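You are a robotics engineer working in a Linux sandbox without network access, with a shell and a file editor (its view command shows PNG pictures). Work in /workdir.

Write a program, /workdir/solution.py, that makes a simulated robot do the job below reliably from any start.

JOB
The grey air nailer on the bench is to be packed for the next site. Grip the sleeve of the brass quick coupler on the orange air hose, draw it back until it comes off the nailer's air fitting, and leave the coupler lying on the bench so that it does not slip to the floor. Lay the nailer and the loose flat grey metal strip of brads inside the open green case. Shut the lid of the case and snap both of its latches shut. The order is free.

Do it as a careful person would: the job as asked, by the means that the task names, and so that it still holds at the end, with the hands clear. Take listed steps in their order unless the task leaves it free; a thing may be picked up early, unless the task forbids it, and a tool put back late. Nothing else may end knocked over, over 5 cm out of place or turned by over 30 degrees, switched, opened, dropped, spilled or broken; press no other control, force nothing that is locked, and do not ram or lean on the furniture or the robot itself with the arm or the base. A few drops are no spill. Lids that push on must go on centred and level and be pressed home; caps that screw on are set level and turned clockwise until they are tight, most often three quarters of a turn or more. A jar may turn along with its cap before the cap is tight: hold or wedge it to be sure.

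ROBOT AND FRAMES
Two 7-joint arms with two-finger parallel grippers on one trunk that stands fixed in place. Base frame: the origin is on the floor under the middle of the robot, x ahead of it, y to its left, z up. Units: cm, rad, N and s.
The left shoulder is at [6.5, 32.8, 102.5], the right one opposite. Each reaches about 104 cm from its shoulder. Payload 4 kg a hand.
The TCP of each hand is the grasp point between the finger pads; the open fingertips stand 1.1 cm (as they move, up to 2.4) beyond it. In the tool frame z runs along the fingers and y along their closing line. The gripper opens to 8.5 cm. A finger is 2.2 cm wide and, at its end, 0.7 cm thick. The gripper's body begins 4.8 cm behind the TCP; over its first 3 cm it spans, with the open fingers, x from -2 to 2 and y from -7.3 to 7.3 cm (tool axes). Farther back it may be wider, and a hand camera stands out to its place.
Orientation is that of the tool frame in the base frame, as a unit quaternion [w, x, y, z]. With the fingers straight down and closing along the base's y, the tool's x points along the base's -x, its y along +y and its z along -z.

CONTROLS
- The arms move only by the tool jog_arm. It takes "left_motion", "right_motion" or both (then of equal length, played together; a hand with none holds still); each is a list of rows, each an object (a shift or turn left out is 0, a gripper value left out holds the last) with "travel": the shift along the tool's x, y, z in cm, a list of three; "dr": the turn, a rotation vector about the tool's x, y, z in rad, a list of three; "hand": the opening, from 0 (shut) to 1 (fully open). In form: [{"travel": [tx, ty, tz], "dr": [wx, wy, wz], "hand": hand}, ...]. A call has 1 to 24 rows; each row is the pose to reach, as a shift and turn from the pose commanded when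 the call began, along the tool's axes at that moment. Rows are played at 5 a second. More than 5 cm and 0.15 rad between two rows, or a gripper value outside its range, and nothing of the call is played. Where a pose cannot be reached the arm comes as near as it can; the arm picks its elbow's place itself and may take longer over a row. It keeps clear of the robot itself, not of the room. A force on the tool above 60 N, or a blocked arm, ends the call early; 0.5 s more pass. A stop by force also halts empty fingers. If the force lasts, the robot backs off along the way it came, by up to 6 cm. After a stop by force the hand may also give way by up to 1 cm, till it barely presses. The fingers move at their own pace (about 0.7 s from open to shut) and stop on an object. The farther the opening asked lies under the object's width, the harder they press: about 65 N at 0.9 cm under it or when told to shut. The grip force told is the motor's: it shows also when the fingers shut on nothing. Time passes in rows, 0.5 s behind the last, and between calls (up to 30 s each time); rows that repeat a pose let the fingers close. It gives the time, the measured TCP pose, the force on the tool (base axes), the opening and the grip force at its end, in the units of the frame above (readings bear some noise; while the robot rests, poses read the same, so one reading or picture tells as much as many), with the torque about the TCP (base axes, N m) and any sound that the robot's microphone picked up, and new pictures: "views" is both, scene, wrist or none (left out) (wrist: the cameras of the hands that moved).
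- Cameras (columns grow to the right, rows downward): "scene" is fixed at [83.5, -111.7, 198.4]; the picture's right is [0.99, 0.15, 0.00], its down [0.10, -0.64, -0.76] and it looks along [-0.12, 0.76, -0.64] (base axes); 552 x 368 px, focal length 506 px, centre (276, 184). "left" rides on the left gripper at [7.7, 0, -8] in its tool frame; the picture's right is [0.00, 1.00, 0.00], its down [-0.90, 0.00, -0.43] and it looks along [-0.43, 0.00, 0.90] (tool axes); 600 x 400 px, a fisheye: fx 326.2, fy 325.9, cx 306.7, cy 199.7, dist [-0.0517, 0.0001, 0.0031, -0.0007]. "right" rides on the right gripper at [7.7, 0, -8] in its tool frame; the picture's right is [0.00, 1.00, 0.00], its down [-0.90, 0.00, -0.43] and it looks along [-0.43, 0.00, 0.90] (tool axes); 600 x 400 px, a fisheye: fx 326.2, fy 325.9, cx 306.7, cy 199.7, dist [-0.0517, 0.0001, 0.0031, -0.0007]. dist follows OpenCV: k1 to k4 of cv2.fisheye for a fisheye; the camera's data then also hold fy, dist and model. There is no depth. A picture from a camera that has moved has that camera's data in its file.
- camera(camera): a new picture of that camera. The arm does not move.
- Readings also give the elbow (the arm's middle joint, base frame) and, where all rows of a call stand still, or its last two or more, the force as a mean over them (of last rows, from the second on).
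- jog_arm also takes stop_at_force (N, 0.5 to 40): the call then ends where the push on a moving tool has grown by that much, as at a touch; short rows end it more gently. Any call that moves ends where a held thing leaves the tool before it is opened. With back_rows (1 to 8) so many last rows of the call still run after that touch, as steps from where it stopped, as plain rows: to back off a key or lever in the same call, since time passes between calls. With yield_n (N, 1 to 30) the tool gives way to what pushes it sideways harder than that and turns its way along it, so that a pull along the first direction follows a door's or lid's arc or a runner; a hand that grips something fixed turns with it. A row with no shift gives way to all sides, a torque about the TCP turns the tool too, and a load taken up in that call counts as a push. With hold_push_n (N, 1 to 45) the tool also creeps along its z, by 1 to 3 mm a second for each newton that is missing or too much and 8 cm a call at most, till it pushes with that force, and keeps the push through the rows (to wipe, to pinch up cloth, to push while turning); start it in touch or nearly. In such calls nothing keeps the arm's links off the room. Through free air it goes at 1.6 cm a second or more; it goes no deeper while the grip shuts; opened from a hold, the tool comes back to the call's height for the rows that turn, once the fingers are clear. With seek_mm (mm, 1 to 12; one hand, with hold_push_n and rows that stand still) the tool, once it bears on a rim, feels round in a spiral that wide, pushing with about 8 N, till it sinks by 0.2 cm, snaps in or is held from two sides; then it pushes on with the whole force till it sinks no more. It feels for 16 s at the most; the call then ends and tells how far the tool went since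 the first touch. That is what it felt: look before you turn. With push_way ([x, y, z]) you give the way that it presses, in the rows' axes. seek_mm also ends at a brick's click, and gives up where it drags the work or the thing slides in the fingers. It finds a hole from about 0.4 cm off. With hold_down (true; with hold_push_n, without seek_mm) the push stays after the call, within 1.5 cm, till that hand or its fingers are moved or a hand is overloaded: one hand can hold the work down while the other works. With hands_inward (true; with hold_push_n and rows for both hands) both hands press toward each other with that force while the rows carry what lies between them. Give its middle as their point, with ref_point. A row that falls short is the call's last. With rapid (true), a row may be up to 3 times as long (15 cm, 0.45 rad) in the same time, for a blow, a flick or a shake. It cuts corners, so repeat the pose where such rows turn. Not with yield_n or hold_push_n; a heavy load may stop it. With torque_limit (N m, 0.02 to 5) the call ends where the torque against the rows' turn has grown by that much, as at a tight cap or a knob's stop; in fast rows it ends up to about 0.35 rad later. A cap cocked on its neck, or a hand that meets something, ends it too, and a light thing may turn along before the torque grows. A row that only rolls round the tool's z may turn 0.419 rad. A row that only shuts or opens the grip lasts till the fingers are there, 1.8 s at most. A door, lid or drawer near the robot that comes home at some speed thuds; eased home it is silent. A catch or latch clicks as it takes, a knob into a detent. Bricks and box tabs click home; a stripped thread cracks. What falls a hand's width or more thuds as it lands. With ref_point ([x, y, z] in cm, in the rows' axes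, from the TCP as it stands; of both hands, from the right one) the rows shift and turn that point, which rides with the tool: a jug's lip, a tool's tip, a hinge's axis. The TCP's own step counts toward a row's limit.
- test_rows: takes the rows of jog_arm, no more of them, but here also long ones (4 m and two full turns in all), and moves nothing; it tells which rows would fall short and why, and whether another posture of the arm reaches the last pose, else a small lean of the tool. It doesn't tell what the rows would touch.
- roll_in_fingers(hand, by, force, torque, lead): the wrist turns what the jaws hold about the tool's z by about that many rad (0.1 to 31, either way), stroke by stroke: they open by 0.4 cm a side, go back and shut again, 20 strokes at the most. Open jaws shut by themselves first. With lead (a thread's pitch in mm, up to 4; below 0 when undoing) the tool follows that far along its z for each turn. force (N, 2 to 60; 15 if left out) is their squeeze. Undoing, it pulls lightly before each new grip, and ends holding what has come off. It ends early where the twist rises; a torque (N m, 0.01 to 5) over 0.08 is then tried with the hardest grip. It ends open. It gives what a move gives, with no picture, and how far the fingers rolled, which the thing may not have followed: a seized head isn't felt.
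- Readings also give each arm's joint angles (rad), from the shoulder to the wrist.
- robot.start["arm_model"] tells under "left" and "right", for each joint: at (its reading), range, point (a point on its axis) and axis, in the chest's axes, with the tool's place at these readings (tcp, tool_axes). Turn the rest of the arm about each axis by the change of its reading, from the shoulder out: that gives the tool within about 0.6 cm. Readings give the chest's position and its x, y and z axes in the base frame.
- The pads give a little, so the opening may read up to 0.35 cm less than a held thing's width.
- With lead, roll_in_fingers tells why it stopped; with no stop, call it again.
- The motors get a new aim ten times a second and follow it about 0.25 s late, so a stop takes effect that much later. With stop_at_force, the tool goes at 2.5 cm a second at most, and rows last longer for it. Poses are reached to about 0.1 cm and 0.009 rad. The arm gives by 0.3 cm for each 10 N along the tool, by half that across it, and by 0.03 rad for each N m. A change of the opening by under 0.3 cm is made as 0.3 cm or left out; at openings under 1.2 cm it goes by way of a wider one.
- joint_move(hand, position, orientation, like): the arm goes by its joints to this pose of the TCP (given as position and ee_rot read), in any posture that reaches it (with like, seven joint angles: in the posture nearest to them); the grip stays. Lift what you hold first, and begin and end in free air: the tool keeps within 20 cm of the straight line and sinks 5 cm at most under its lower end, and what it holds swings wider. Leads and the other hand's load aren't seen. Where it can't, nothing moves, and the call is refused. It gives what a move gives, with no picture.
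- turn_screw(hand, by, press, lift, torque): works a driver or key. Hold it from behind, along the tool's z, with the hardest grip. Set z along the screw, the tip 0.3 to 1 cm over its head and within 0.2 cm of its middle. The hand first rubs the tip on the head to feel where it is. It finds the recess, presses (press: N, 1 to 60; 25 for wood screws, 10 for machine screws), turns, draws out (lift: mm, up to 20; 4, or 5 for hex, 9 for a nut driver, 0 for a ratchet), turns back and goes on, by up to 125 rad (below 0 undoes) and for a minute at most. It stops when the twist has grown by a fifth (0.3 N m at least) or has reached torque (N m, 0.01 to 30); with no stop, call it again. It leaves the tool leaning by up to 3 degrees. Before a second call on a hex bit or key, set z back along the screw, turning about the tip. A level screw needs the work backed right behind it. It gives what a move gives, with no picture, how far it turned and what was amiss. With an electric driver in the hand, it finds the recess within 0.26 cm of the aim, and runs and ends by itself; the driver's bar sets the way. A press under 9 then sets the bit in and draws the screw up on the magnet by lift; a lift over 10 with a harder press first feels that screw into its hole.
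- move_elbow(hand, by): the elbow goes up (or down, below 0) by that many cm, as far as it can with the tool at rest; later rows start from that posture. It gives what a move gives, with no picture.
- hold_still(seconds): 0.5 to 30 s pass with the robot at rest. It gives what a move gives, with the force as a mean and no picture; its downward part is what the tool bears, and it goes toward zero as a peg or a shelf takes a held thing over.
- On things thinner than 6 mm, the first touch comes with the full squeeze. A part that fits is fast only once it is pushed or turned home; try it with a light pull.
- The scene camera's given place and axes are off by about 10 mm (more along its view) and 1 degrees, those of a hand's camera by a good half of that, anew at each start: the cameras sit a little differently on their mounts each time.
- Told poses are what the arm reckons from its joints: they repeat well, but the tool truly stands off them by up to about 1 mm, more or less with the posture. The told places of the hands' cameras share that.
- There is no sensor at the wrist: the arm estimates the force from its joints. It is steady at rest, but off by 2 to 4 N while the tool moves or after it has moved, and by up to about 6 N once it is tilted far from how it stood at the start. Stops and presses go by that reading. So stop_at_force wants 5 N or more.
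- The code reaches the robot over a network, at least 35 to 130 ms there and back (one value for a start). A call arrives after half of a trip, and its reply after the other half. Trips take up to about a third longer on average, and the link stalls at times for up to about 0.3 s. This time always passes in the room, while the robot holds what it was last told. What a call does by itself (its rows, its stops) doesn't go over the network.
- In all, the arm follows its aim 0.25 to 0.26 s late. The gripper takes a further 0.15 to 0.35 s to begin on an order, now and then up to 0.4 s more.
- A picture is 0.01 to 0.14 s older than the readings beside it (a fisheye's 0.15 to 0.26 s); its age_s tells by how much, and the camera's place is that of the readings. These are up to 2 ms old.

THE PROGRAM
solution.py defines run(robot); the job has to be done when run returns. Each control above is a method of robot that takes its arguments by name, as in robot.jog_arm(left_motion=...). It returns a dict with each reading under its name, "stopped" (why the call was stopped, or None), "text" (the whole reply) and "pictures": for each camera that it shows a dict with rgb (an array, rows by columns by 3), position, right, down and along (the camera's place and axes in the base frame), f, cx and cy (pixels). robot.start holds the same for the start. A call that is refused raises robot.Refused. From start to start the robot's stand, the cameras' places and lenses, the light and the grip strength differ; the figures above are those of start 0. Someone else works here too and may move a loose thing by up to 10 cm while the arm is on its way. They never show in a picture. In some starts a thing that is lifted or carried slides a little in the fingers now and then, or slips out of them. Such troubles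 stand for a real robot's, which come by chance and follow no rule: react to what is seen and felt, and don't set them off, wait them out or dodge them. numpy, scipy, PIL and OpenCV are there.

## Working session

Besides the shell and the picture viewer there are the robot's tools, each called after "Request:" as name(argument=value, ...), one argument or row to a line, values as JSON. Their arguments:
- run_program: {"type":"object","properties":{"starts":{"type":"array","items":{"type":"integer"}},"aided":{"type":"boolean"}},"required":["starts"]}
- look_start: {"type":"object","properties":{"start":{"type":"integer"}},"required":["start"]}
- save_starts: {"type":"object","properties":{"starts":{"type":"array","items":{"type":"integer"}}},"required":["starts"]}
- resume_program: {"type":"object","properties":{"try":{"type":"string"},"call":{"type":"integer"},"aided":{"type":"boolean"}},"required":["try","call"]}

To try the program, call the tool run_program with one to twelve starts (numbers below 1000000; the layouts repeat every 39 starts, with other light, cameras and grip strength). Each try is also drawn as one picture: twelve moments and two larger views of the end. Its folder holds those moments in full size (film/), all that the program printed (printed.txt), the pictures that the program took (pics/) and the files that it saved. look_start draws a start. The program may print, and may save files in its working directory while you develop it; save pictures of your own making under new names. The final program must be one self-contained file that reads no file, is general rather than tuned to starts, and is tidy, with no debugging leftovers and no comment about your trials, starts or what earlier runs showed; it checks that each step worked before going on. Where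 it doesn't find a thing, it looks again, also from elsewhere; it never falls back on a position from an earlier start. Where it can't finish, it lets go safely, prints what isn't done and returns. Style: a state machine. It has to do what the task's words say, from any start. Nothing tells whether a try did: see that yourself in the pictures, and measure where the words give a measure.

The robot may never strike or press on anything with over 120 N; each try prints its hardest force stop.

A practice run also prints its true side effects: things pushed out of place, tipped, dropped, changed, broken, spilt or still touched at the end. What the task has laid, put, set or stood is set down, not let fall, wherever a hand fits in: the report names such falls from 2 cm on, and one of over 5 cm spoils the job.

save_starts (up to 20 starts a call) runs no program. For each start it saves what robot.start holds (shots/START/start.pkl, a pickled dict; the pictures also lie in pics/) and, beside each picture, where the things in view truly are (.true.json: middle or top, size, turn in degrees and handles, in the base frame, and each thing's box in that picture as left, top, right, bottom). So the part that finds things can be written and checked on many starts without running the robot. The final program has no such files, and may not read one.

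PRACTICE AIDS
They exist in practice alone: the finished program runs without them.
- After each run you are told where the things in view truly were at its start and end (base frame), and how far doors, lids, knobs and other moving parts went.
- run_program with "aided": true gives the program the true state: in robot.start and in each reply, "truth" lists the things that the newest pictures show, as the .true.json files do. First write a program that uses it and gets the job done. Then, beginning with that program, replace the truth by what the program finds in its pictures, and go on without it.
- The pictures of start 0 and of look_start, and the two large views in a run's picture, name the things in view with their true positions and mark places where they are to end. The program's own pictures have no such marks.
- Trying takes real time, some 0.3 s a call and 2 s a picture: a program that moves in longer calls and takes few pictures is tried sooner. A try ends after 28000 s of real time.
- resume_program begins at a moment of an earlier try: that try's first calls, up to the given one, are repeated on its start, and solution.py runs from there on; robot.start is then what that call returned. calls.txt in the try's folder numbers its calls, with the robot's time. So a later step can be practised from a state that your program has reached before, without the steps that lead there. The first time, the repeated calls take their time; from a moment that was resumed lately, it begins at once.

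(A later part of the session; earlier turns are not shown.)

View /workdir/view/sc0.png

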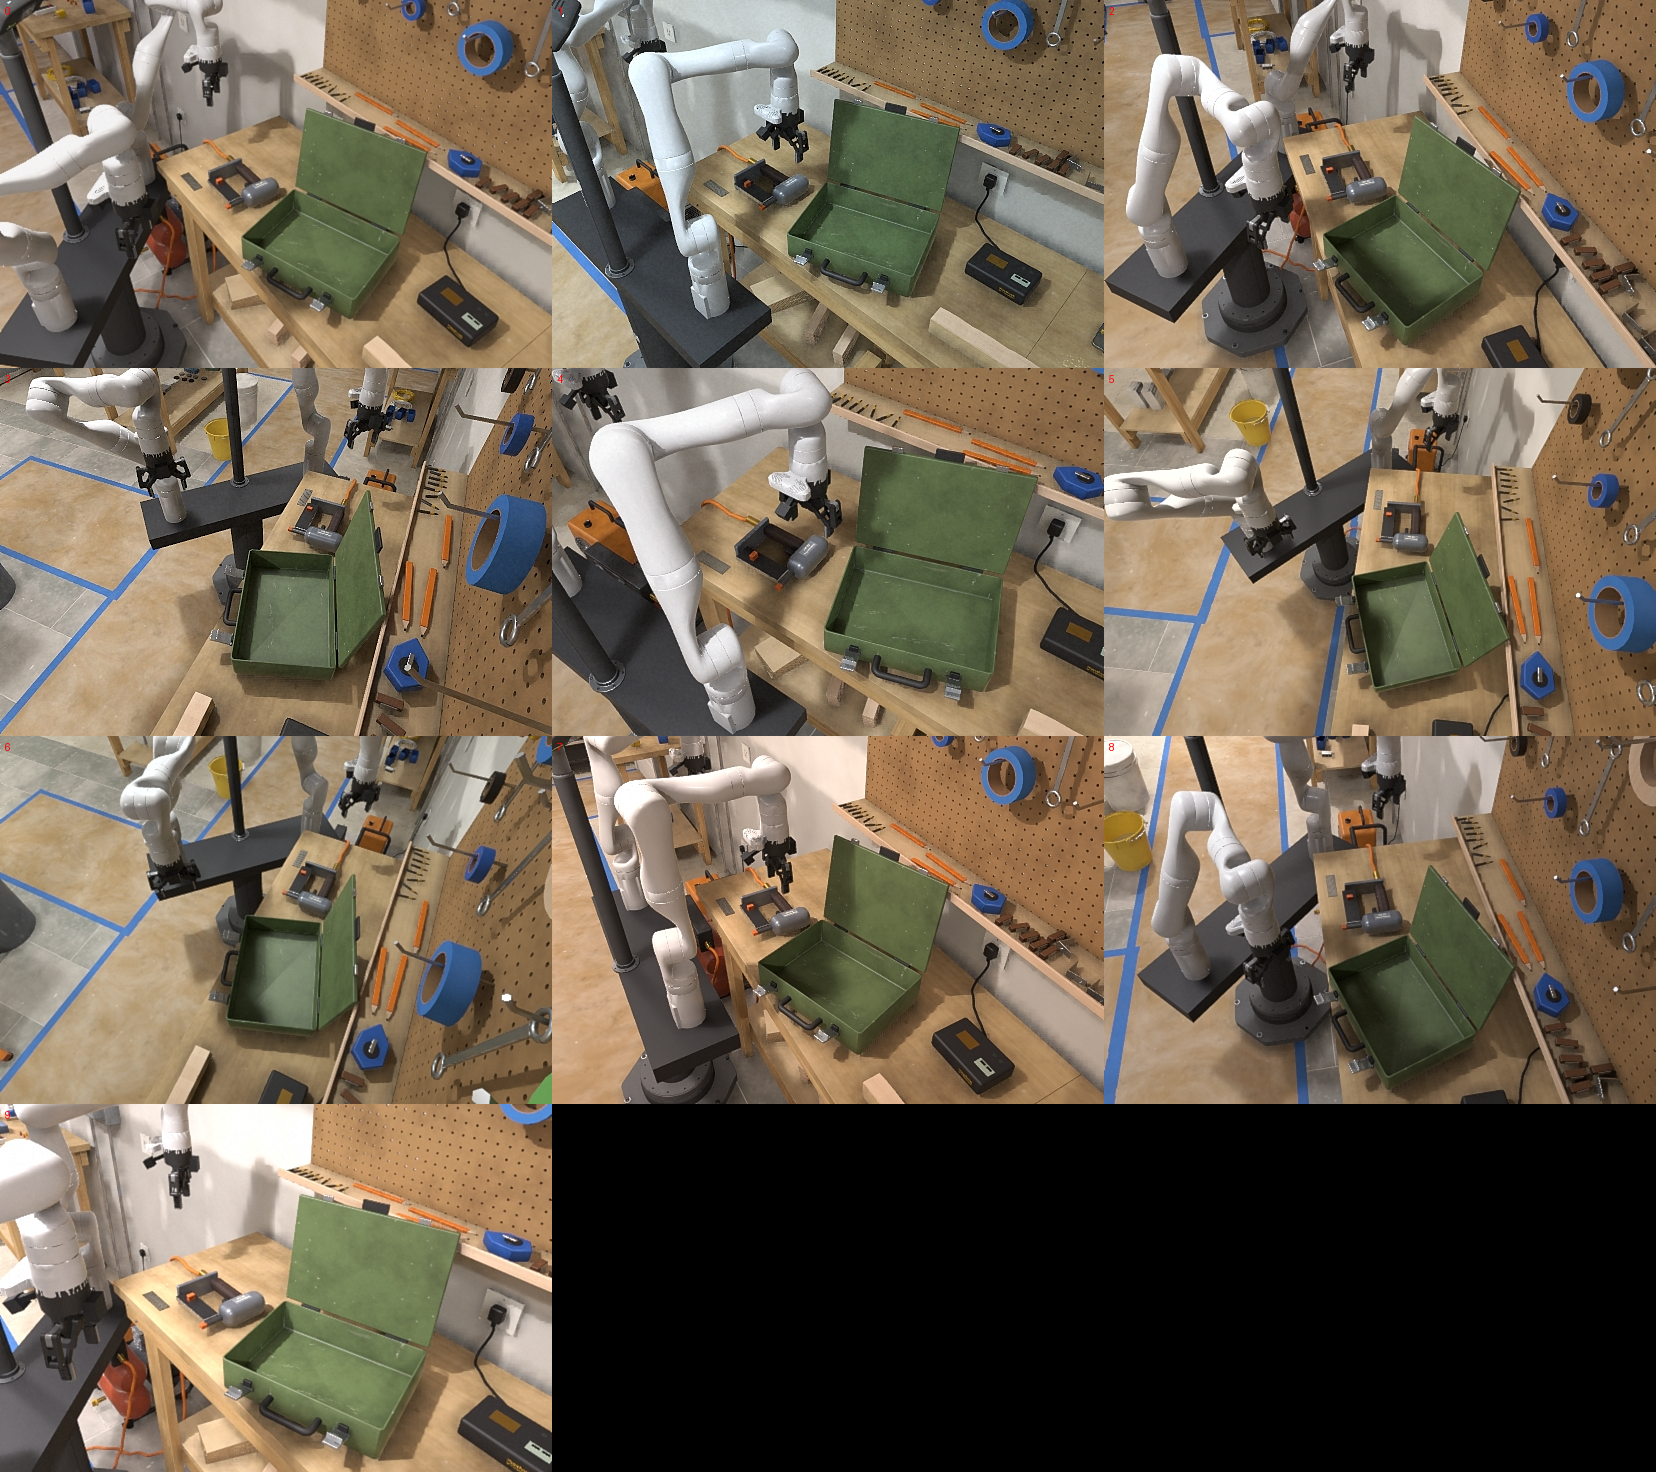

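```bash
cd /workdir; python3 - <<'E'
from PIL import Image,ImageDraw
W=Image.new('RGB',(1200,1200))
for i,s in enumerate([0,1,2]):
    for j,c in enumerate(['left','right']):
        im=Image.open(f'/workdir/shots/{s}/pics/000_{c}.png'); ImageDraw.Draw(im).text((5,5),str(s)+c,fill='red')
        W.paste(im,(600*j,400*i))
W.save('/workdir/view/w.png')
im=Image.open('/workdir/shots/4/pics/000_scene.png').resize((1656,1104),Image.LANCZOS); im.save('view/a.png')
E
cat shots/1/pics/000_scene.true.json
```

```text
{"time_s": 0.0, "things": [{"name": "air hose coupler", "centre": [44.5, -8.5, 93.0], "size": [2.2, 2.1, 4.5], "yaw": -180.0, "tilt": 90, "foot_top_z": [92.0, 94.0], "box": [196, 157, 206, 165]}, {"name": "brad nailer", "centre": [40.5, -20.9, 93.0], "size": [18.0, 6.0, 20.2], "yaw": -180.0, "tilt": 90, "foot_top_z": [90.0, 96.0], "handles": [[44.5, -18.0, 93.0]], "box": [182, 158, 257, 208]}, {"name": "sanding case", "centre": [39.5, -59.8, 94.2], "size": [36.0, 31.3, 8.5], "yaw": -72.0, "tilt": 0, "foot_top_z": [90.0, 98.5], "box": [235, 182, 388, 297]}, {"name": "brad strip", "centre": [29.0, -7.0, 90.1], "size": [10.0, 3.2, 0.2], "yaw": 90.0, "tilt": 0, "foot_top_z": [90.0, 90.2], "box": [151, 179, 177, 197]}, {"name": "sanding case lid", "centre": [57.4, -54.0, 111.7], "handles": [[60.0, -53.2, 125.7]], "moves": "turns", "axis": [-0.31, 0.95, 0.0], "pivot": [54.6, -54.9, 98.6], "now": 100.0, "shut_open": [0.0, 100.0], "box": [275, 99, 408, 212]}, {"name": "sanding case latch", "centre": [22.9, -53.9, 95.7], "handles": [[20.8, -54.5, 96.4]], "moves": "turns", "axis": [0.31, -0.95, 0.0], "pivot": [25.6, -53.0, 95.5], "now": 70.0, "shut_open": [0.0, 70.0], "box": [241, 248, 262, 266]}, {"name": "sanding case latch", "centre": [29.5, -74.4, 95.7], "handles": [[27.5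, -75.1, 96.4]], "moves": "turns", "axis": [0.31, -0.95, 0.0], "pivot": [32.3, -73.5, 95.5], "now": 70.0, "shut_open": [0.0, 70.0], "box": [319, 274, 338, 294]}, {"name": "nailer safety nose", "centre": [31.0, -28.0, 93.0], "moves": "slides", "axis": [1.0, 0.0, 0.0], "now": -0.0, "shut_open": [0.0, 0.7], "box": [207, 204, 214, 211]}, {"name": "nailer trigger", "centre": [41.2, -23.3, 93.0], "handles": [[40.5, -23.3, 93.0]], "moves": "slides", "axis": [1.0, 0.0, 0.0], "now": -0.0, "shut_open": [0.0, 0.7]}, {"name": "nailer magazine cover", "centre": [34.2, -19.4, 93.8], "handles": [[34.2, -17.4, 94.7]], "moves": "slides", "axis": [0.0, 1.0, 0.0], "now": 0.0, "shut_open": [0.0, 12.5], "box": [182, 178, 220, 202]}, {"name": "driver bit", "centre": [69.4, -32.3, 121.5], "size": [5.0, 0.8, 0.7], "yaw": -24.0, "tilt": 0, "foot_top_z": [121.2, 121.9], "box": [299, 83, 314, 87]}, {"name": "carpenter pencil", "centre": [74.4, -43.4, 121.6], "size": [17.2, 1.4, 0.8], "yaw": -88.0, "tilt": 0, "foot_top_z": [121.2, 121.9], "box": [322, 81, 369, 100]}, {"name": "carpenter pencil", "centre": [68.5, -61.7, 121.6], "size": [17.2, 1.4, 0.8], "yaw": -84.0, "tilt": 0, "foot_top_z": [121.2, 121.9], "box": [358, 109, 415, 131]}]}
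```

View /workdir/view/w.png

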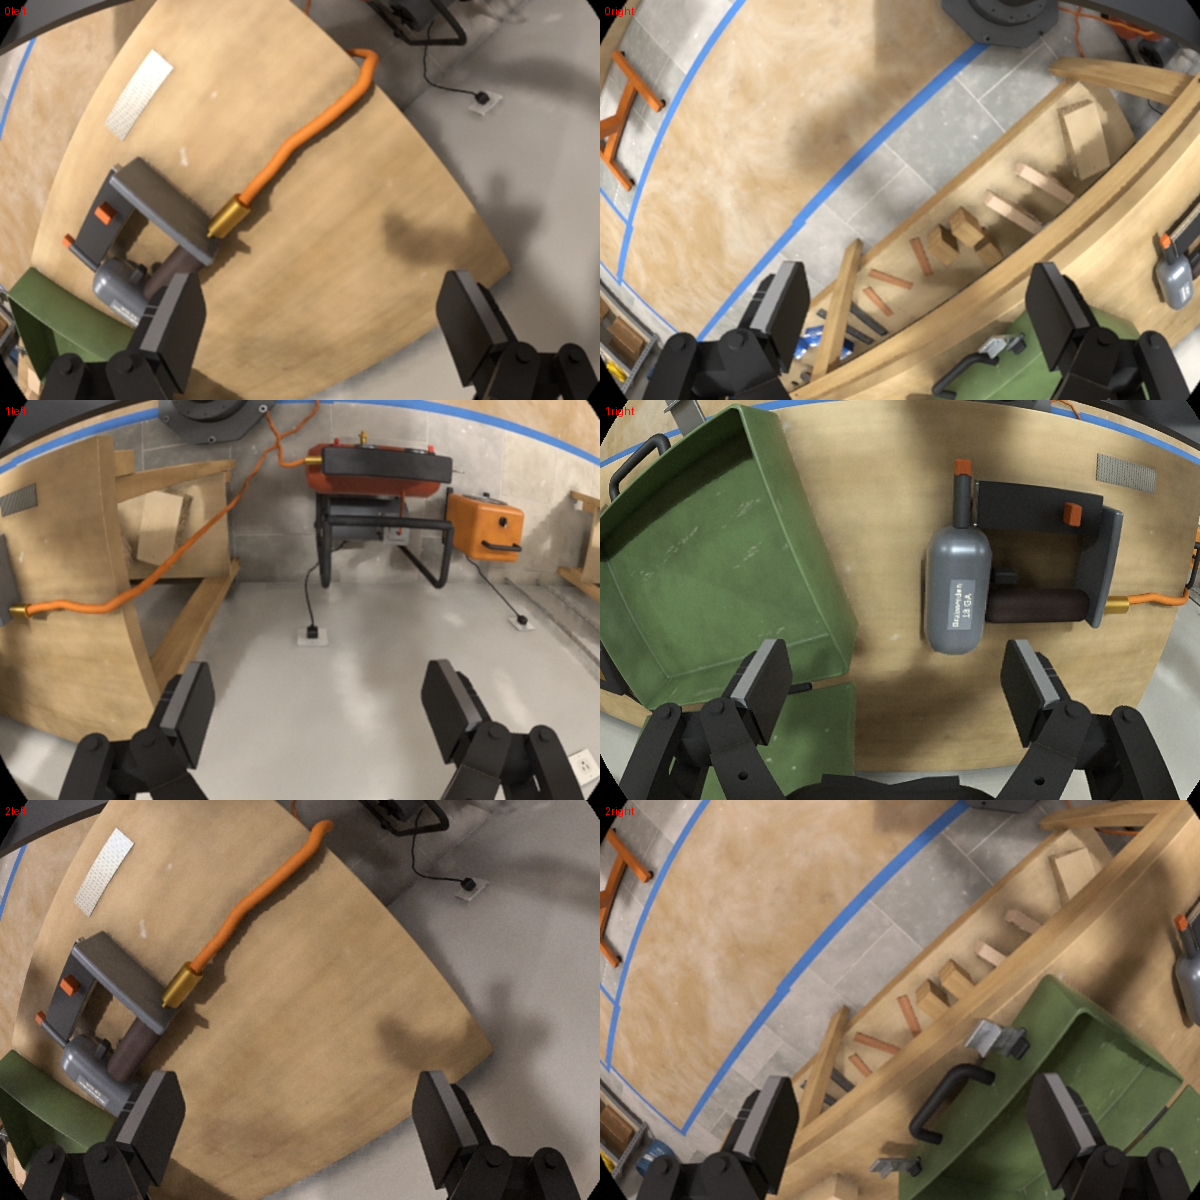

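View /workdir/view/a.png

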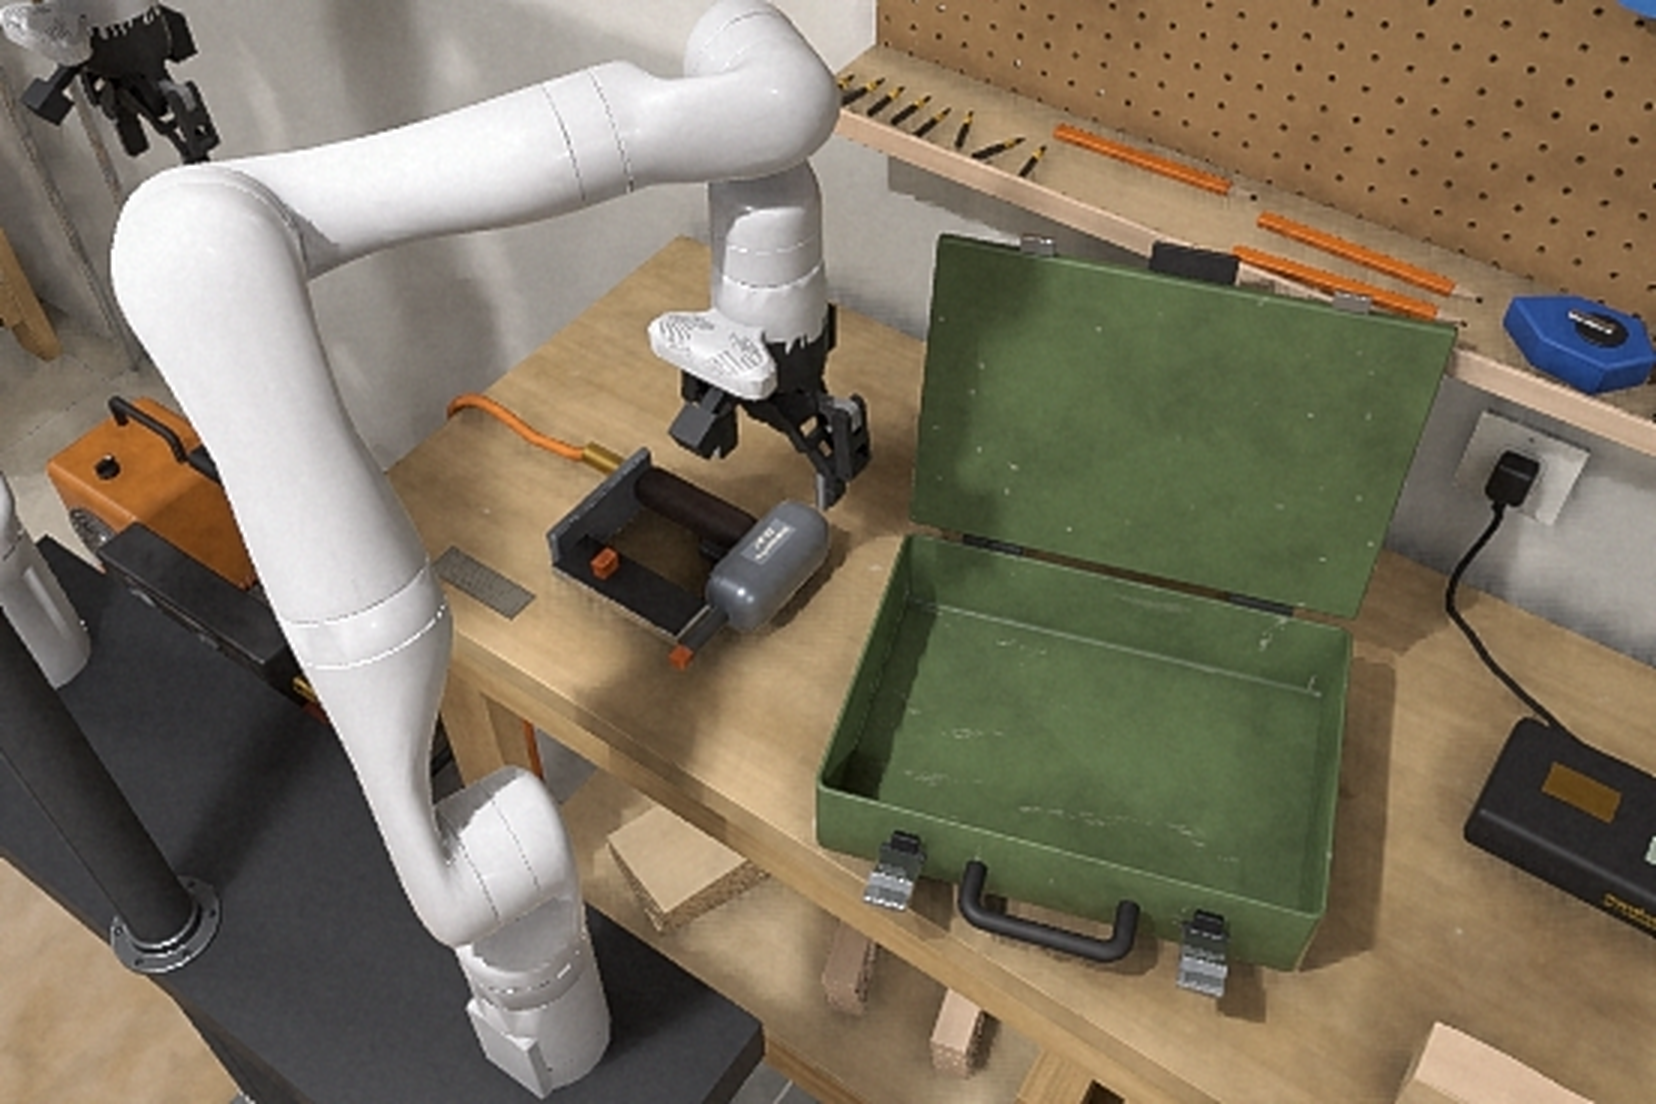

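```bash
cd /workdir; cat > dev/lib0.py <<'E'
import numpy as np, cv2, pickle, time
from scipy.spatial.transform import Rotation as Rot
np.set_printoptions(precision=2, suppress=True, linewidth=200)
UP=np.array([0,0,1.])
def unit(v): v=np.asarray(v,float); return v/np.linalg.norm(v)
def qR(q): return Rot.from_quat([q[1],q[2],q[3],q[0]]).as_matrix()
def Rq(R): q=Rot.from_matrix(R).as_quat(); return [float(q[3]),float(q[0]),float(q[1]),float(q[2])]
def rv(v): return Rot.from_rotvec(np.asarray(v,float)).as_matrix()
def logR(R): return Rot.from_matrix(R).as_rotvec()
def hdir(a): a=np.radians(a); return np.array([np.cos(a),np.sin(a),0])
def frame(z,x):
    z=unit(z); x=unit(np.asarray(x,float)-z*np.dot(x,z)); return np.column_stack([x,np.cross(z,x),z])
def down(xaz,tilt=0):
    # tool x toward azimuth xaz; tilt>0 leans the wrist toward the camera side
    x=hdir(xaz); t=np.radians(tilt)
    return frame(-UP*np.cos(t)-x*np.sin(t), x*np.cos(t)-UP*np.sin(t))
class Bot:
    def __init__(s,robot):
        s.r=robot; s.last=dict(robot.start); s.cmd={}; s.n=0; s.log=[]
        for h in ('left','right'): s.cmd[h]=s.pose(h)
    def pose(s,h): return np.array(s.last[h+'_position'],float), qR(s.last[h+'_ee_rot'])
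    def take(s,rep,hands=(),tag=''):
        s.n+=1
        s.last.update(rep)
        for h in hands:
            print(f"[{s.n}] {tag} t={rep.get('clock')} {h} p={rep.get(h+'_position')} F={rep.get(h+'_force')} T={rep.get(h+'_torque')} w={rep.get(h+'_width')} g={rep.get(h+'_gripper_force')} q={rep.get(h+'_joint angles')} stop={rep.get('stopped')}")
        extra=[l for l in rep['text'].split('\n') if not l.startswith(('left_','right_','clock','chest'))]
        if extra: print('     >>',extra)
        return rep
    def rows(s,h,poses,grip=None):
        p0,R0=s.cmd[h]; out=[]
        for p,R in poses:
            r={'travel':[float(v) for v in R0.T@(p-p0)],'dr':[float(v) for v in logR(R0.T@R)]}
            if grip is not None: r['hand']=float(np.clip(grip/8.5,0,1))
            out.append(r)
        return out
    def line(s,h,p,R,step=4.5,rstep=0.14,start=None):
        p0,R0=start or s.cmd[h]; p=np.asarray(p,float); w=logR(R0.T@R)
        n=max(1,int(np.ceil(max(np.linalg.norm(p-p0)/step,np.linalg.norm(w)/rstep))))
        return [(p0+(p-p0)*k/n,R0@rv(w*k/n)) for k in range(1,n+1)]
    def play(s,h,poses,grip=None,tag='',**kw):
        for i in range(0,len(poses),20):
            ch=poses[i:i+20]
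            k=dict(kw)
            if i+20<len(poses): k.pop('views',None)
            rep=s.take(s.r.jog_arm(**{h+'_motion':s.rows(h,ch,grip)},**k),[h],tag)
            if rep['stopped'] or 'hold_push_n' in kw or 'yield_n' in kw or np.linalg.norm(s.pose(h)[0]-ch[-1][0])>1.5:
                s.cmd[h]=s.pose(h)
                if rep['stopped']: return rep
            else: s.cmd[h]=ch[-1]
        return rep
    def go(s,h,p,R=None,grip=None,step=4.5,rstep=0.14,**kw):
        if R is None: R=s.cmd[h][1]
        return s.play(h,s.line(h,p,R,step,rstep),grip,**kw)
    def by(s,h,d,**kw): return s.go(h,s.cmd[h][0]+np.asarray(d,float),**kw)
    def grip(s,h,w,n=1,**kw): return s.play(h,[s.cmd[h]]*n,w,**kw)
    def jmove(s,h,p,R,like=None):
        kw={} if like is None else {'like':[float(v) for v in like]}
        rep=s.take(s.r.joint_move(hand=h,position=[float(v) for v in p],orientation=Rq(R),**kw),[h],'jmove')
        s.cmd[h]=(np.asarray(p,float),R) if not rep['stopped'] else s.pose(h)
        return rep
    def pic(s,c):
        rep=s.take(s.r.camera(camera=c),[], 'pic'); print('   pic',s.n,c); return rep
def thing(rep,name,k=0):
    L=[t for t in rep.get('truth',[]) if t['name']==name] if not isinstance(rep.get('truth'),dict) else [t for t in rep['truth']['things'] if t['name']==name]
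    return L[k] if len(L)>k else None
E
cat > dev/e1.py <<'E'
def run(robot):
    b=Bot(robot)
    print(type(robot.start.get('truth')), str(robot.start.get('truth'))[:600])
    h='right'
    b.go(h,[44,-20,108],down(180),views='wrist')
    b.go(h,[46,-9,103],down(180),views='wrist')
    b.go(h,[33,-7,100],down(180),views='wrist')
    b.go(h,[33,-7,100],down(180),grip=4,views='wrist')
    b.go(h,[33,-7,100],down(180),grip=0,views='wrist')
    b.go(h,[33,-7,113],down(180),grip=8.5)
    b.go(h,[36,-58,125],down(198),views='wrist')
    b.go(h,[24,-54,108],down(198),views='wrist')
    b.go(h,[24,-54,108],down(108),views='wrist')
    b.go(h,[20,-62,104],down(108,30),views='wrist')
    b.go(h,[30,-60,125],down(198,0))
    rep=b.go(h,[45,-58,128],down(198,35),views='both')
    print(rep.keys()); print(rep['text'])
E
cat dev/lib0.py dev/e1.py > solution.py
```

```text
(no output)
```

Request:
run_program(
  starts=[1],
  aided=true,
)

```text
start 1: the program ran to its end; ended at 25 s after 12 calls; force stops 0; side effects: none; picture: runs/003_start1/film.png
truly, at the start (base frame, cm): air hose coupler middle [44.5, -8.5, 93.0], turned -180.0 degrees; brad nailer middle [40.5, -20.9, 93.0], turned -180.0 degrees; sanding case middle [39.5, -59.8, 94.2], turned -72.0 degrees; brad strip middle [29.0, -7.0, 90.1], turned 90.0 degrees; sanding case lid middle [57.4, -54.0, 111.7], turned to 100.0 degrees (shut 0.0, open 100.0); sanding case latch middle [22.9, -53.9, 95.7], turned to 70.0 degrees (shut 0.0, open 70.0); sanding case latch middle [29.5, -74.4, 95.7], turned to 70.0 degrees (shut 0.0, open 70.0); nailer safety nose middle [31.0, -28.0, 93.0], slid to -0.0 (shut 0.0, open 0.7); nailer trigger middle [41.2, -23.3, 93.0], slid to -0.0 (shut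 0.0, open 0.7); nailer magazine cover middle [34.2, -19.4, 93.8], slid to 0.0 (shut 0.0, open 12.5); driver bit middle [69.4, -32.3, 121.5], turned -24.0 degrees; carpenter pencil middle [74.4, -43.4, 121.6], turned -88.0 degrees; carpenter pencil middle [68.5, -61.7, 121.6], turned -84.0 degrees
truly, at the end (base frame, cm): air hose coupler middle [44.5, -8.5, 93.0], turned -180.0 degrees; brad nailer middle [40.5, -20.9, 93.0], turned -180.0 degrees; sanding case middle [39.5, -59.8, 94.2], turned -72.0 degrees; brad strip middle [29.0, -7.0, 90.1], turned 90.0 degrees; sanding case lid middle [57.4, -54.0, 111.7], turned to 100.0 degrees (shut 0.0, open 100.0); sanding case latch middle [22.9, -53.9, 95.7], turned to 70.0 degrees (shut 0.0, open 70.0); sanding case latch middle [29.5, -74.4, 95.7], turned to 70.0 degrees (shut 0.0, open 70.0); carpenter pencil middle [68.5, -61.7, 121.6], turned -84.0 degrees; carpenter pencil middle [72.6, -61.7, 121.6], turned -90.0 degrees; chalk reel middle [70.9, -77.1, 122.8], turned -95.0 degrees; carpenter pencil middle [74.4, -43.4, 121.6], turned -88.0 degrees; magnetic catch middle [69.3, -84.4, 121.8], turned 2.0 degrees; electrical tape middle [74.1, -51.0, 152.6], turned -72.0 degrees; painter's tape middle [73.2, -73.0, 150.4], turned -87.0 degrees; magnetic catch middle [70.2, -88.0, 121.8], turned -18.0 degrees; magnetic catch middle [69.7, -91.4, 121.8], turned -12.0 degrees
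truly, parts that move: sanding case lid turns from 0 (shut) to 100 (open) degrees: 100 at the start, 100 to 100 on the way, 100 at the end; sanding case latch turns from 0 (shut) to 70 (open) degrees: 70 at the start, 70 to 70 on the way, 70 at the end; sanding case latch turns from 0 (shut) to 70 (open) degrees: 70 at the start, 70 to 70 on the way, 70 at the end; nailer safety nose slides from 0 (shut) to 7 (open) mm: -0 at the start, -0 to -0 on the way, -0 at the end; nailer trigger slides from 0 (shut) to 7 (open) mm: -0 at the start, -0 to -0 on the way, -0 at the end; nailer magazine cover slides from 0 (shut) to 125 (open) mm: 0 at the start, 0 to 0 on the way, 0 at the end
ulder); short by 2.8 cm and 0.017 rad)', "right joints allow a turn about the tool's z of: [1.222, -4.712]"]
[8]  t=14.6 right p=[24.03, -53.93, 107.85] F=[-0.2, 0.2, -1.6] T=[0.05, -0.05, 0.0] w=8.49 g=0.1 q=[-2.36, -0.241, -1.171, 1.806, -0.229, 1.435, -1.599] stop=None
     >> ["right joints allow a turn about the tool's z of: [2.269, -4.887]"]
[9]  t=17.7 right p=[24.0, -54.05, 107.97] F=[-0.2, 0.5, -1.6] T=[-0.01, -0.07, -0.08] w=8.49 g=0.0 q=[-2.793, -0.644, -1.045, 1.801, -0.553, 1.684, -2.618] stop=None
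     >> ["right joints allow a turn about the tool's z of: [0.698, -6.283]"]
[10]  t=19.0 right p=[20.06, -61.98, 103.96] F=[-0.3, 1.9, 1.0] T=[0.11, 0.08, -0.09] w=8.49 g=0.1 q=[-2.609, -0.663, -0.771, 2.236, -0.855, 1.073, -2.248] stop=None
     >> ["right joints allow a turn about the tool's z of: [1.047, -6.283]"]
[11]  t=23.2 right p=[29.99, -59.99, 124.95] F=[0.8, 0.8, -1.1] T=[-0.22, 0.1, -0.2] w=8.49 g=0.0 q=[-1.466, 0.262, -0.948, 0.995, 0.234, 1.976, -2.194] stop=None
     >> ["right joints allow a turn about the tool's z of: [0.873, -5.411]"]
[12]  t=24.9 right p=[44.94, -58.02, 128.0] F=[0.5, -0.3, -0.5] T=[-0.06, 0.14, -0.05] w=8.49 g=0.0 q=[-1.609, 0.323, -1.066, 1.051, -0.199, 1.553, -2.244] stop=None
     >> ["right joints allow a turn about the tool's z of: [0.873, -6.109]"]
dict_keys(['stopped', 'text', 'clock', 'left_position', 'left_ee_rot', 'left_force', 'left_torque', 'left_width', 'left_gripper_force', 'left_joint angles', 'left_elbow', 'right_position', 'right_ee_rot', 'right_force', 'right_torque', 'right_width', 'right_gripper_force', 'right_joint angles', 'right_elbow', "right joints allow a turn about the tool's z of", 'chest position', 'chest axes', 'truth', 'pictures'])
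clock: 24.9
left_position: [37.34, 33.46, 112.91]
left_ee_rot: [0.0, 0.001, 1.0, -0.001]
left_force: [-0.5, -0.5, 0.9]
left_torque: [0.15, 0.02, -0.03]
left_width: 8.53
left_gripper_force: 0.0
left_joint angles: [-1.871, -0.286, -1.424, 1.569, -0.286, 1.616, -2.7]
left_elbow: [8.7, 20.7, 142.69]
right_position: [44.94, -58.02, 128.0]
right_ee_rot: [0.295, -0.149, 0.942, 0.049]
right_force: [0.5, -0.3, -0.5]
right_torque: [-0.06, 0.14, -0.05]
right_width: 8.49
right_gripper_force: 0.0
right_joint angles: [-1.609, 0.323, -1.066, 1.051, -0.199, 1.553, -2.244]
right_elbow: [4.61, -45.82, 142.6]
right joints allow a turn about the tool's z of: [0.873, -6.109]
chest position: [0.02, 0.01, 102.48]
chest axes: [[1.0, 0.0, 0.0], [0.0, 1.0, 0.0], [0.0, 0.0, 1.0]]
```

```bash
cd /workdir; ls -R runs/003_start1 | head -70; cat runs/003_start1/printed.txt | head -30; cat runs/003_start1/calls.txt; python3 -c "
import pickle
for s in range(40):
    d=pickle.load(open(f'shots/{s}/start.pkl','rb')); print(s,d['left_joint angles'],d['right_joint angles'])
"
cat > dev/mont.py <<'E'
import sys
from PIL import Image,ImageDraw
out=sys.argv[1]; cols=int(sys.argv[2]); sc=float(sys.argv[3]); fs=sys.argv[4:]
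ims=[Image.open(f).convert('RGB') for f in fs]
w=int(max(i.width for i in ims)*sc); h=int(max(i.height for i in ims)*sc)
W=Image.new('RGB',(w*cols,h*((len(ims)+cols-1)//cols)))
for k,(f,i) in enumerate(zip(fs,ims)):
    i=i.resize((int(i.width*sc),int(i.height*sc)),Image.LANCZOS); ImageDraw.Draw(i).text((5,5),f.split('/')[-1] if len(set(x.rsplit('/',2)[0] for x in fs))==1 else f[-40:],fill='red')
    W.paste(i,(w*(k%cols),h*(k//cols)))
W.save(out)
E
```

```text
runs/003_start1:
calls.txt
film
film.png
pics
printed.txt
solution.py

runs/003_start1/film:
00_0s.png
01_0s.png
02_5s.png
03_5s.png
04_13s.png
05_13s.png
06_19s.png
07_19s.png
08_25s.png
09_25s.png
10_25s.png
11_25s.png

runs/003_start1/pics:
000_left.json
000_left.png
000_right.json
000_right.png
000_scene.json
000_scene.png
001_right.json
001_right.png
002_right.json
002_right.png
003_right.json
003_right.png
005_right.json
005_right.png
006_right.json
006_right.png
008_right.json
008_right.png
010_right.json
010_right.png
011_right.json
011_right.png
012_right.json
012_right.png
015_right.json
015_right.png
015_scene.json
015_scene.png
<class 'list'> [{'name': 'air hose coupler', 'centre': [44.5, -8.5, 93.0], 'size': [2.2, 2.1, 4.5], 'yaw': -180.0, 'tilt': 90, 'foot_top_z': [92.0, 94.0]}, {'name': 'brad nailer', 'centre': [40.5, -20.9, 93.0], 'size': [18.0, 6.0, 20.2], 'yaw': -180.0, 'tilt': 90, 'foot_top_z': [90.0, 96.0], 'handles': [[44.5, -18.0, 93.0]]}, {'name': 'sanding case', 'centre': [39.5, -59.8, 94.2], 'size': [36.0, 31.3, 8.5], 'yaw': -72.0, 'tilt': 0, 'foot_top_z': [90.0, 98.5]}, {'name': 'brad strip', 'centre': [29.0, -7.0, 90.1], 'size': [10.0, 3.2, 0.2], 'yaw': 90.0, 'tilt': 0, 'foot_top_z': [90.0, 90.2]}, {'name': 'sanding 
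[1]  t=1.5 right p=[44.0, -19.91, 107.97] F=[0.7, 0.6, -0.4] T=[-0.12, 0.1, -0.15] w=8.53 g=0.1 q=[-1.962, -0.611, -1.559, 1.473, -0.611, 1.658, -2.796] stop=None
     >> ["right joints allow a turn about the tool's z of: [0.524, -6.283]"]
[2]  t=3.4 right p=[46.0, -9.07, 103.12] F=[1.0, 0.0, -1.4] T=[0.01, 0.19, -0.16] w=8.53 g=0.0 q=[-1.915, -0.777, -1.646, 1.389, -0.775, 1.646, -2.978] stop=None
     >> ["right joints allow a turn about the tool's z of: [0.349, -6.283]"]
[3]  t=5.3 right p=[33.1, -7.05, 100.04] F=[-0.1, -0.4, 0.0] T=[0.08, 0.1, -0.2] w=8.53 g=0.0 q=[-1.492, -0.88, -1.306, 1.751, -0.841, 1.655, -2.913] stop=None
     >> ["right joints allow a turn about the tool's z of: [0.349, 0.0]"]
[4]  t=6.8 right p=[33.07, -7.01, 100.04] F=[-0.2, -1.0, 0.3] T=[0.19, -0.05, -0.19] w=4.03 g=0.1 q=[-1.491, -0.881, -1.306, 1.751, -0.843, 1.655, -2.915] stop=None
     >> ["right joints allow a turn about the tool's z of: [0.349, 0.0]"]
[5]  t=8.2 right p=[33.07, -7.01, 100.04] F=[-0.2, -1.1, -0.2] T=[0.2, -0.05, -0.2] w=0.0 g=40.6 q=[-1.491, -0.881, -1.306, 1.751, -0.843, 1.655, -2.915] stop=None
     >> ["right joints allow a turn about the tool's z of: [0.349, 0.0]"]
[6]  t=9.4 right p=[33.05, -7.05, 113.03] F=[-1.3, -0.5, -0.9] T=[0.13, -0.05, -0.3] w=8.15 g=0.0 q=[-1.518, -0.737, -1.213, 1.405, -0.735, 1.93, -3.037] stop=None
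     >> ["right joints allow a turn about the tool's z of: [0.0, -6.283]"]
[7]  t=13.0 right p=[35.88, -55.29, 124.34] F=[-0.8, 0.7, -1.1] T=[-0.05, -0.01, -0.21] w=8.49 g=0.0 q=[-3.065, -0.405, -1.712, 0.981, -0.456, 2.053, -1.728] stop=None
     >> ['right hand out of reach, approached as far as the arm can: row 12 (row 12: joint 1, 6 at its end (1 is at the shoulder); short by 2.8 cm and 0.017 rad)', "right joints allow a turn about the tool's z of: [1.222, -4.712]"]
[8]  t=14.6 right p=[24.03, -53.93, 107.85] F=[-0.2, 0.2, -1.6] T=[0.05, -0.05, 0.0] w=8.49 g=0.1 q=[-2.36, -0.241, -1.171, 1.806, -0.229, 1.435, -1.599] stop=None
     >> ["right joints allow a turn about the tool's z of: [2.269, -4.887]"]
[9]  t=17.7 right p=[24.0, -54.05, 107.97] F=[-0.2, 0.5, -1.6] T=[-0.01, -0.07, -0.08] w=8.49 g=0.0 q=[-2.793, -0.644, -1.045, 1.801, -0.553, 1.684, -2.618] stop=None
     >> ["right joints allow a turn about the tool's z of: [0.698, -6.283]"]
[10]  t=19.0 right p=[20.06, -61.98, 103.96] F=[-0.3, 1.9, 1.0] T=[0.11, 0.08, -0.09] w=8.49 g=0.1 q=[-2.609, -0.663, -0.771, 2.236, -0.855, 1.073, -2.248] stop=None
     >> ["right joints allow a turn about the tool's z of: [1.047, -6.283]"]
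[11]  t=23.2 right p=[29.99, -59.99, 124.95] F=[0.8, 0.8, -1.1] T=[-0.22, 0.1, -0.2] w=8.49 g=0.0 q=[-1.466, 0.262, -0.948, 0.995, 0.234, 1.976, -2.194] stop=None
     >> ["right joints allow a turn about the tool's z of: [0.873, -5.411]"]
[12]  t=24.9 right p=[44.94, -58.02, 128.0] F=[0.5, -0.3, -0.5] T=[-0.06, 0.14, -0.05] w=8.49 g=0.0 q=[-1.609, 0.323, -1.066, 1.051, -0.199, 1.553, -2.244] stop=None
     >> ["right joints allow a turn about the tool's z of: [0.873, -6.109]"]
dict_keys(['stopped', 'text', 'clock', 'left_position', 'left_ee_rot', 'left_force', 'left_torque', 'left_width', 'left_gripper_force', 'left_joint angles', 'left_elbow', 'right_position', 'right_ee_rot', 'right_force', 'right_torque', 'right_width', 'right_gripper_force', 'right_joint angles', 'right_elbow', "right joints allow a turn about the tool's z of", 'chest position', 'chest axes', 'truth', 'pictures'])
clock: 24.9
left_position: [37.34, 33.46, 112.91]
left_ee_rot: [0.0, 0.001, 1.0, -0.001]
left_force: [-0.5, -0.5, 0.9]
1 1.5 s jog_arm
2 3.4 s jog_arm
3 5.3 s jog_arm
4 6.8 s jog_arm
5 8.2 s jog_arm
6 9.4 s jog_arm
7 13.0 s jog_arm
8 14.6 s jog_arm
9 17.7 s jog_arm
10 19.0 s jog_arm
11 23.2 s jog_arm
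12 24.9 s jog_arm
0 [1.941, -0.623, 1.131, 1.618, 0.571, 1.78, 2.379] [2.007, -0.698, 1.075, 1.618, 0.628, 1.841, 2.283]
1 [-1.869, -0.286, -1.424, 1.569, -0.284, 1.616, -2.7] [-1.906, -0.368, -1.346, 1.569, -0.36, 1.651, -2.597]
2 [1.974, -0.658, 1.105, 1.618, 0.599, 1.81, 2.334] [0.682, 0.436, 1.162, 1.258, -0.401, 1.689, -2.749]
3 [-1.911, -0.384, -1.333, 1.567, -0.372, 1.658, -2.58] [2.007, -0.696, 1.077, 1.62, 0.628, 1.841, 2.285]
4 [-1.871, -0.286, -1.424, 1.566, -0.283, 1.616, -2.7] [-1.906, -0.368, -1.347, 1.567, -0.36, 1.651, -2.597]
5 [1.943, -0.623, 1.133, 1.616, 0.571, 1.782, 2.381] [2.007, -0.698, 1.077, 1.618, 0.628, 1.841, 2.283]
6 [-1.908, -0.37, -1.342, 1.569, -0.363, 1.651, -2.594] [0.684, 0.436, 1.162, 1.258, -0.401, 1.689, -2.749]
7 [-1.878, -0.304, -1.407, 1.567, -0.3, 1.623, -2.681] [1.41, -0.129, 1.295, 1.621, 0.124, 1.555, 3.025]
8 [-1.906, -0.37, -1.342, 1.569, -0.36, 1.655, -2.594] [0.682, 0.436, 1.162, 1.258, -0.4, 1.689, -2.749]
9 [-1.911, -0.38, -1.335, 1.569, -0.372, 1.658, -2.581] [2.007, -0.698, 1.075, 1.62, 0.628, 1.841, 2.281]
10 [-1.115, 0.611, -1.922, 1.569, 0.583, 1.772, 2.395] [-1.89, -0.328, -1.384, 1.569, -0.323, 1.634, -2.646]
11 [-1.878, -0.307, -1.401, 1.567, -0.304, 1.623, -2.676] [-1.909, -0.375, -1.34, 1.569, -0.367, 1.656, -2.587]
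12 [1.941, -0.625, 1.131, 1.62, 0.571, 1.782, 2.379] [2.007, -0.698, 1.075, 1.62, 0.628, 1.843, 2.283]
13 [-1.115, 0.611, -1.922, 1.569, 0.583, 1.77, 2.395] [-1.892, -0.328, -1.386, 1.569, -0.325, 1.632, -2.648]
14 [-1.908, -0.37, -1.346, 1.569, -0.361, 1.653, -2.594] [0.682, 0.436, 1.162, 1.258, -0.401, 1.689, -2.749]
15 [-1.871, -0.286, -1.424, 1.569, -0.284, 1.616, -2.702] [-1.906, -0.368, -1.346, 1.567, -0.36, 1.651, -2.597]
16 [1.941, -0.623, 1.131, 1.62, 0.571, 1.78, 2.379] [2.007, -0.7, 1.077, 1.618, 0.628, 1.843, 2.283]
17 [-1.876, -0.304, -1.405, 1.567, -0.298, 1.621, -2.679] [1.407, -0.131, 1.295, 1.621, 0.124, 1.555, 3.023]
18 [-1.908, -0.37, -1.344, 1.567, -0.361, 1.655, -2.594] [0.682, 0.435, 1.164, 1.258, -0.401, 1.691, -2.749]
19 [1.768, -0.421, 1.257, 1.621, 0.401, 1.651, 2.637] [-1.881, -0.318, -1.393, 1.567, -0.312, 1.627, -2.663]
20 [1.941, -0.623, 1.131, 1.62, 0.571, 1.782, 2.379] [2.007, -0.698, 1.075, 1.62, 0.628, 1.841, 2.283]
21 [-1.894, -0.344, -1.368, 1.569, -0.337, 1.639, -2.627] [-1.881, -0.312, -1.396, 1.569, -0.309, 1.627, -2.665]
22 [-1.908, -0.37, -1.344, 1.569, -0.363, 1.655, -2.594] [0.682, 0.436, 1.162, 1.258, -0.401, 1.689, -2.751]
23 [1.768, -0.422, 1.258, 1.621, 0.401, 1.651, 2.639] [-1.883, -0.316, -1.393, 1.569, -0.314, 1.628, -2.662]
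24 [-1.913, -0.38, -1.335, 1.569, -0.372, 1.66, -2.58] [2.007, -0.698, 1.073, 1.618, 0.628, 1.843, 2.286]
25 [-1.876, -0.304, -1.408, 1.567, -0.3, 1.621, -2.679] [1.408, -0.129, 1.295, 1.623, 0.124, 1.555, 3.023]
26 [1.974, -0.66, 1.105, 1.618, 0.599, 1.81, 2.332] [0.682, 0.435, 1.162, 1.258, -0.401, 1.689, -2.749]
27 [-1.869, -0.288, -1.422, 1.569, -0.284, 1.611, -2.702] [1.963, -0.651, 1.11, 1.62, 0.59, 1.803, 2.346]
28 [-1.913, -0.38, -1.335, 1.567, -0.372, 1.658, -2.581] [2.007, -0.698, 1.075, 1.62, 0.628, 1.841, 2.283]
29 [-1.908, -0.37, -1.344, 1.569, -0.363, 1.655, -2.592] [0.682, 0.435, 1.162, 1.258, -0.401, 1.691, -2.749]
30 [1.974, -0.66, 1.105, 1.618, 0.599, 1.81, 2.334] [0.684, 0.436, 1.164, 1.258, -0.4, 1.689, -2.749]
31 [1.941, -0.625, 1.133, 1.62, 0.571, 1.78, 2.381] [2.007, -0.698, 1.075, 1.618, 0.628, 1.841, 2.283]
32 [1.941, -0.623, 1.131, 1.62, 0.572, 1.782, 2.377] [2.007, -0.698, 1.075, 1.618, 0.628, 1.843, 2.283]
33 [-1.878, -0.307, -1.401, 1.567, -0.304, 1.623, -2.676] [-1.909, -0.375, -1.339, 1.567, -0.367, 1.656, -2.587]
34 [1.941, -0.623, 1.129, 1.623, 0.572, 1.782, 2.375] [2.007, -0.698, 1.075, 1.618, 0.628, 1.841, 2.283]
35 [1.943, -0.623, 1.131, 1.62, 0.571, 1.782, 2.379] [2.007, -0.698, 1.077, 1.618, 0.628, 1.841, 2.283]
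36 [1.972, -0.66, 1.105, 1.62, 0.599, 1.81, 2.332] [0.682, 0.436, 1.162, 1.258, -0.401, 1.691, -2.751]
37 [-1.899, -0.353, -1.36, 1.569, -0.346, 1.644, -2.616] [1.963, -0.651, 1.112, 1.62, 0.592, 1.801, 2.346]
38 [1.941, -0.623, 1.131, 1.62, 0.571, 1.78, 2.379] [2.007, -0.698, 1.075, 1.618, 0.628, 1.841, 2.283]
39 [1.941, -0.623, 1.131, 1.62, 0.571, 1.78, 2.379] [2.007, -0.698, 1.075, 1.618, 0.628, 1.843, 2.283]
```

```bash
cd /workdir; P=runs/003_start1/pics; python3 dev/mont.py view/a.png 2 1.4 $P/001_right.png $P/002_right.png $P/003_right.png $P/005_right.png $P/006_right.png $P/008_right.png;  python3 dev/mont.py view/b.png 2 1.4 $P/010_right.png $P/011_right.png $P/012_right.png $P/015_right.png $P/015_scene.png
```

```text
(no output)
```

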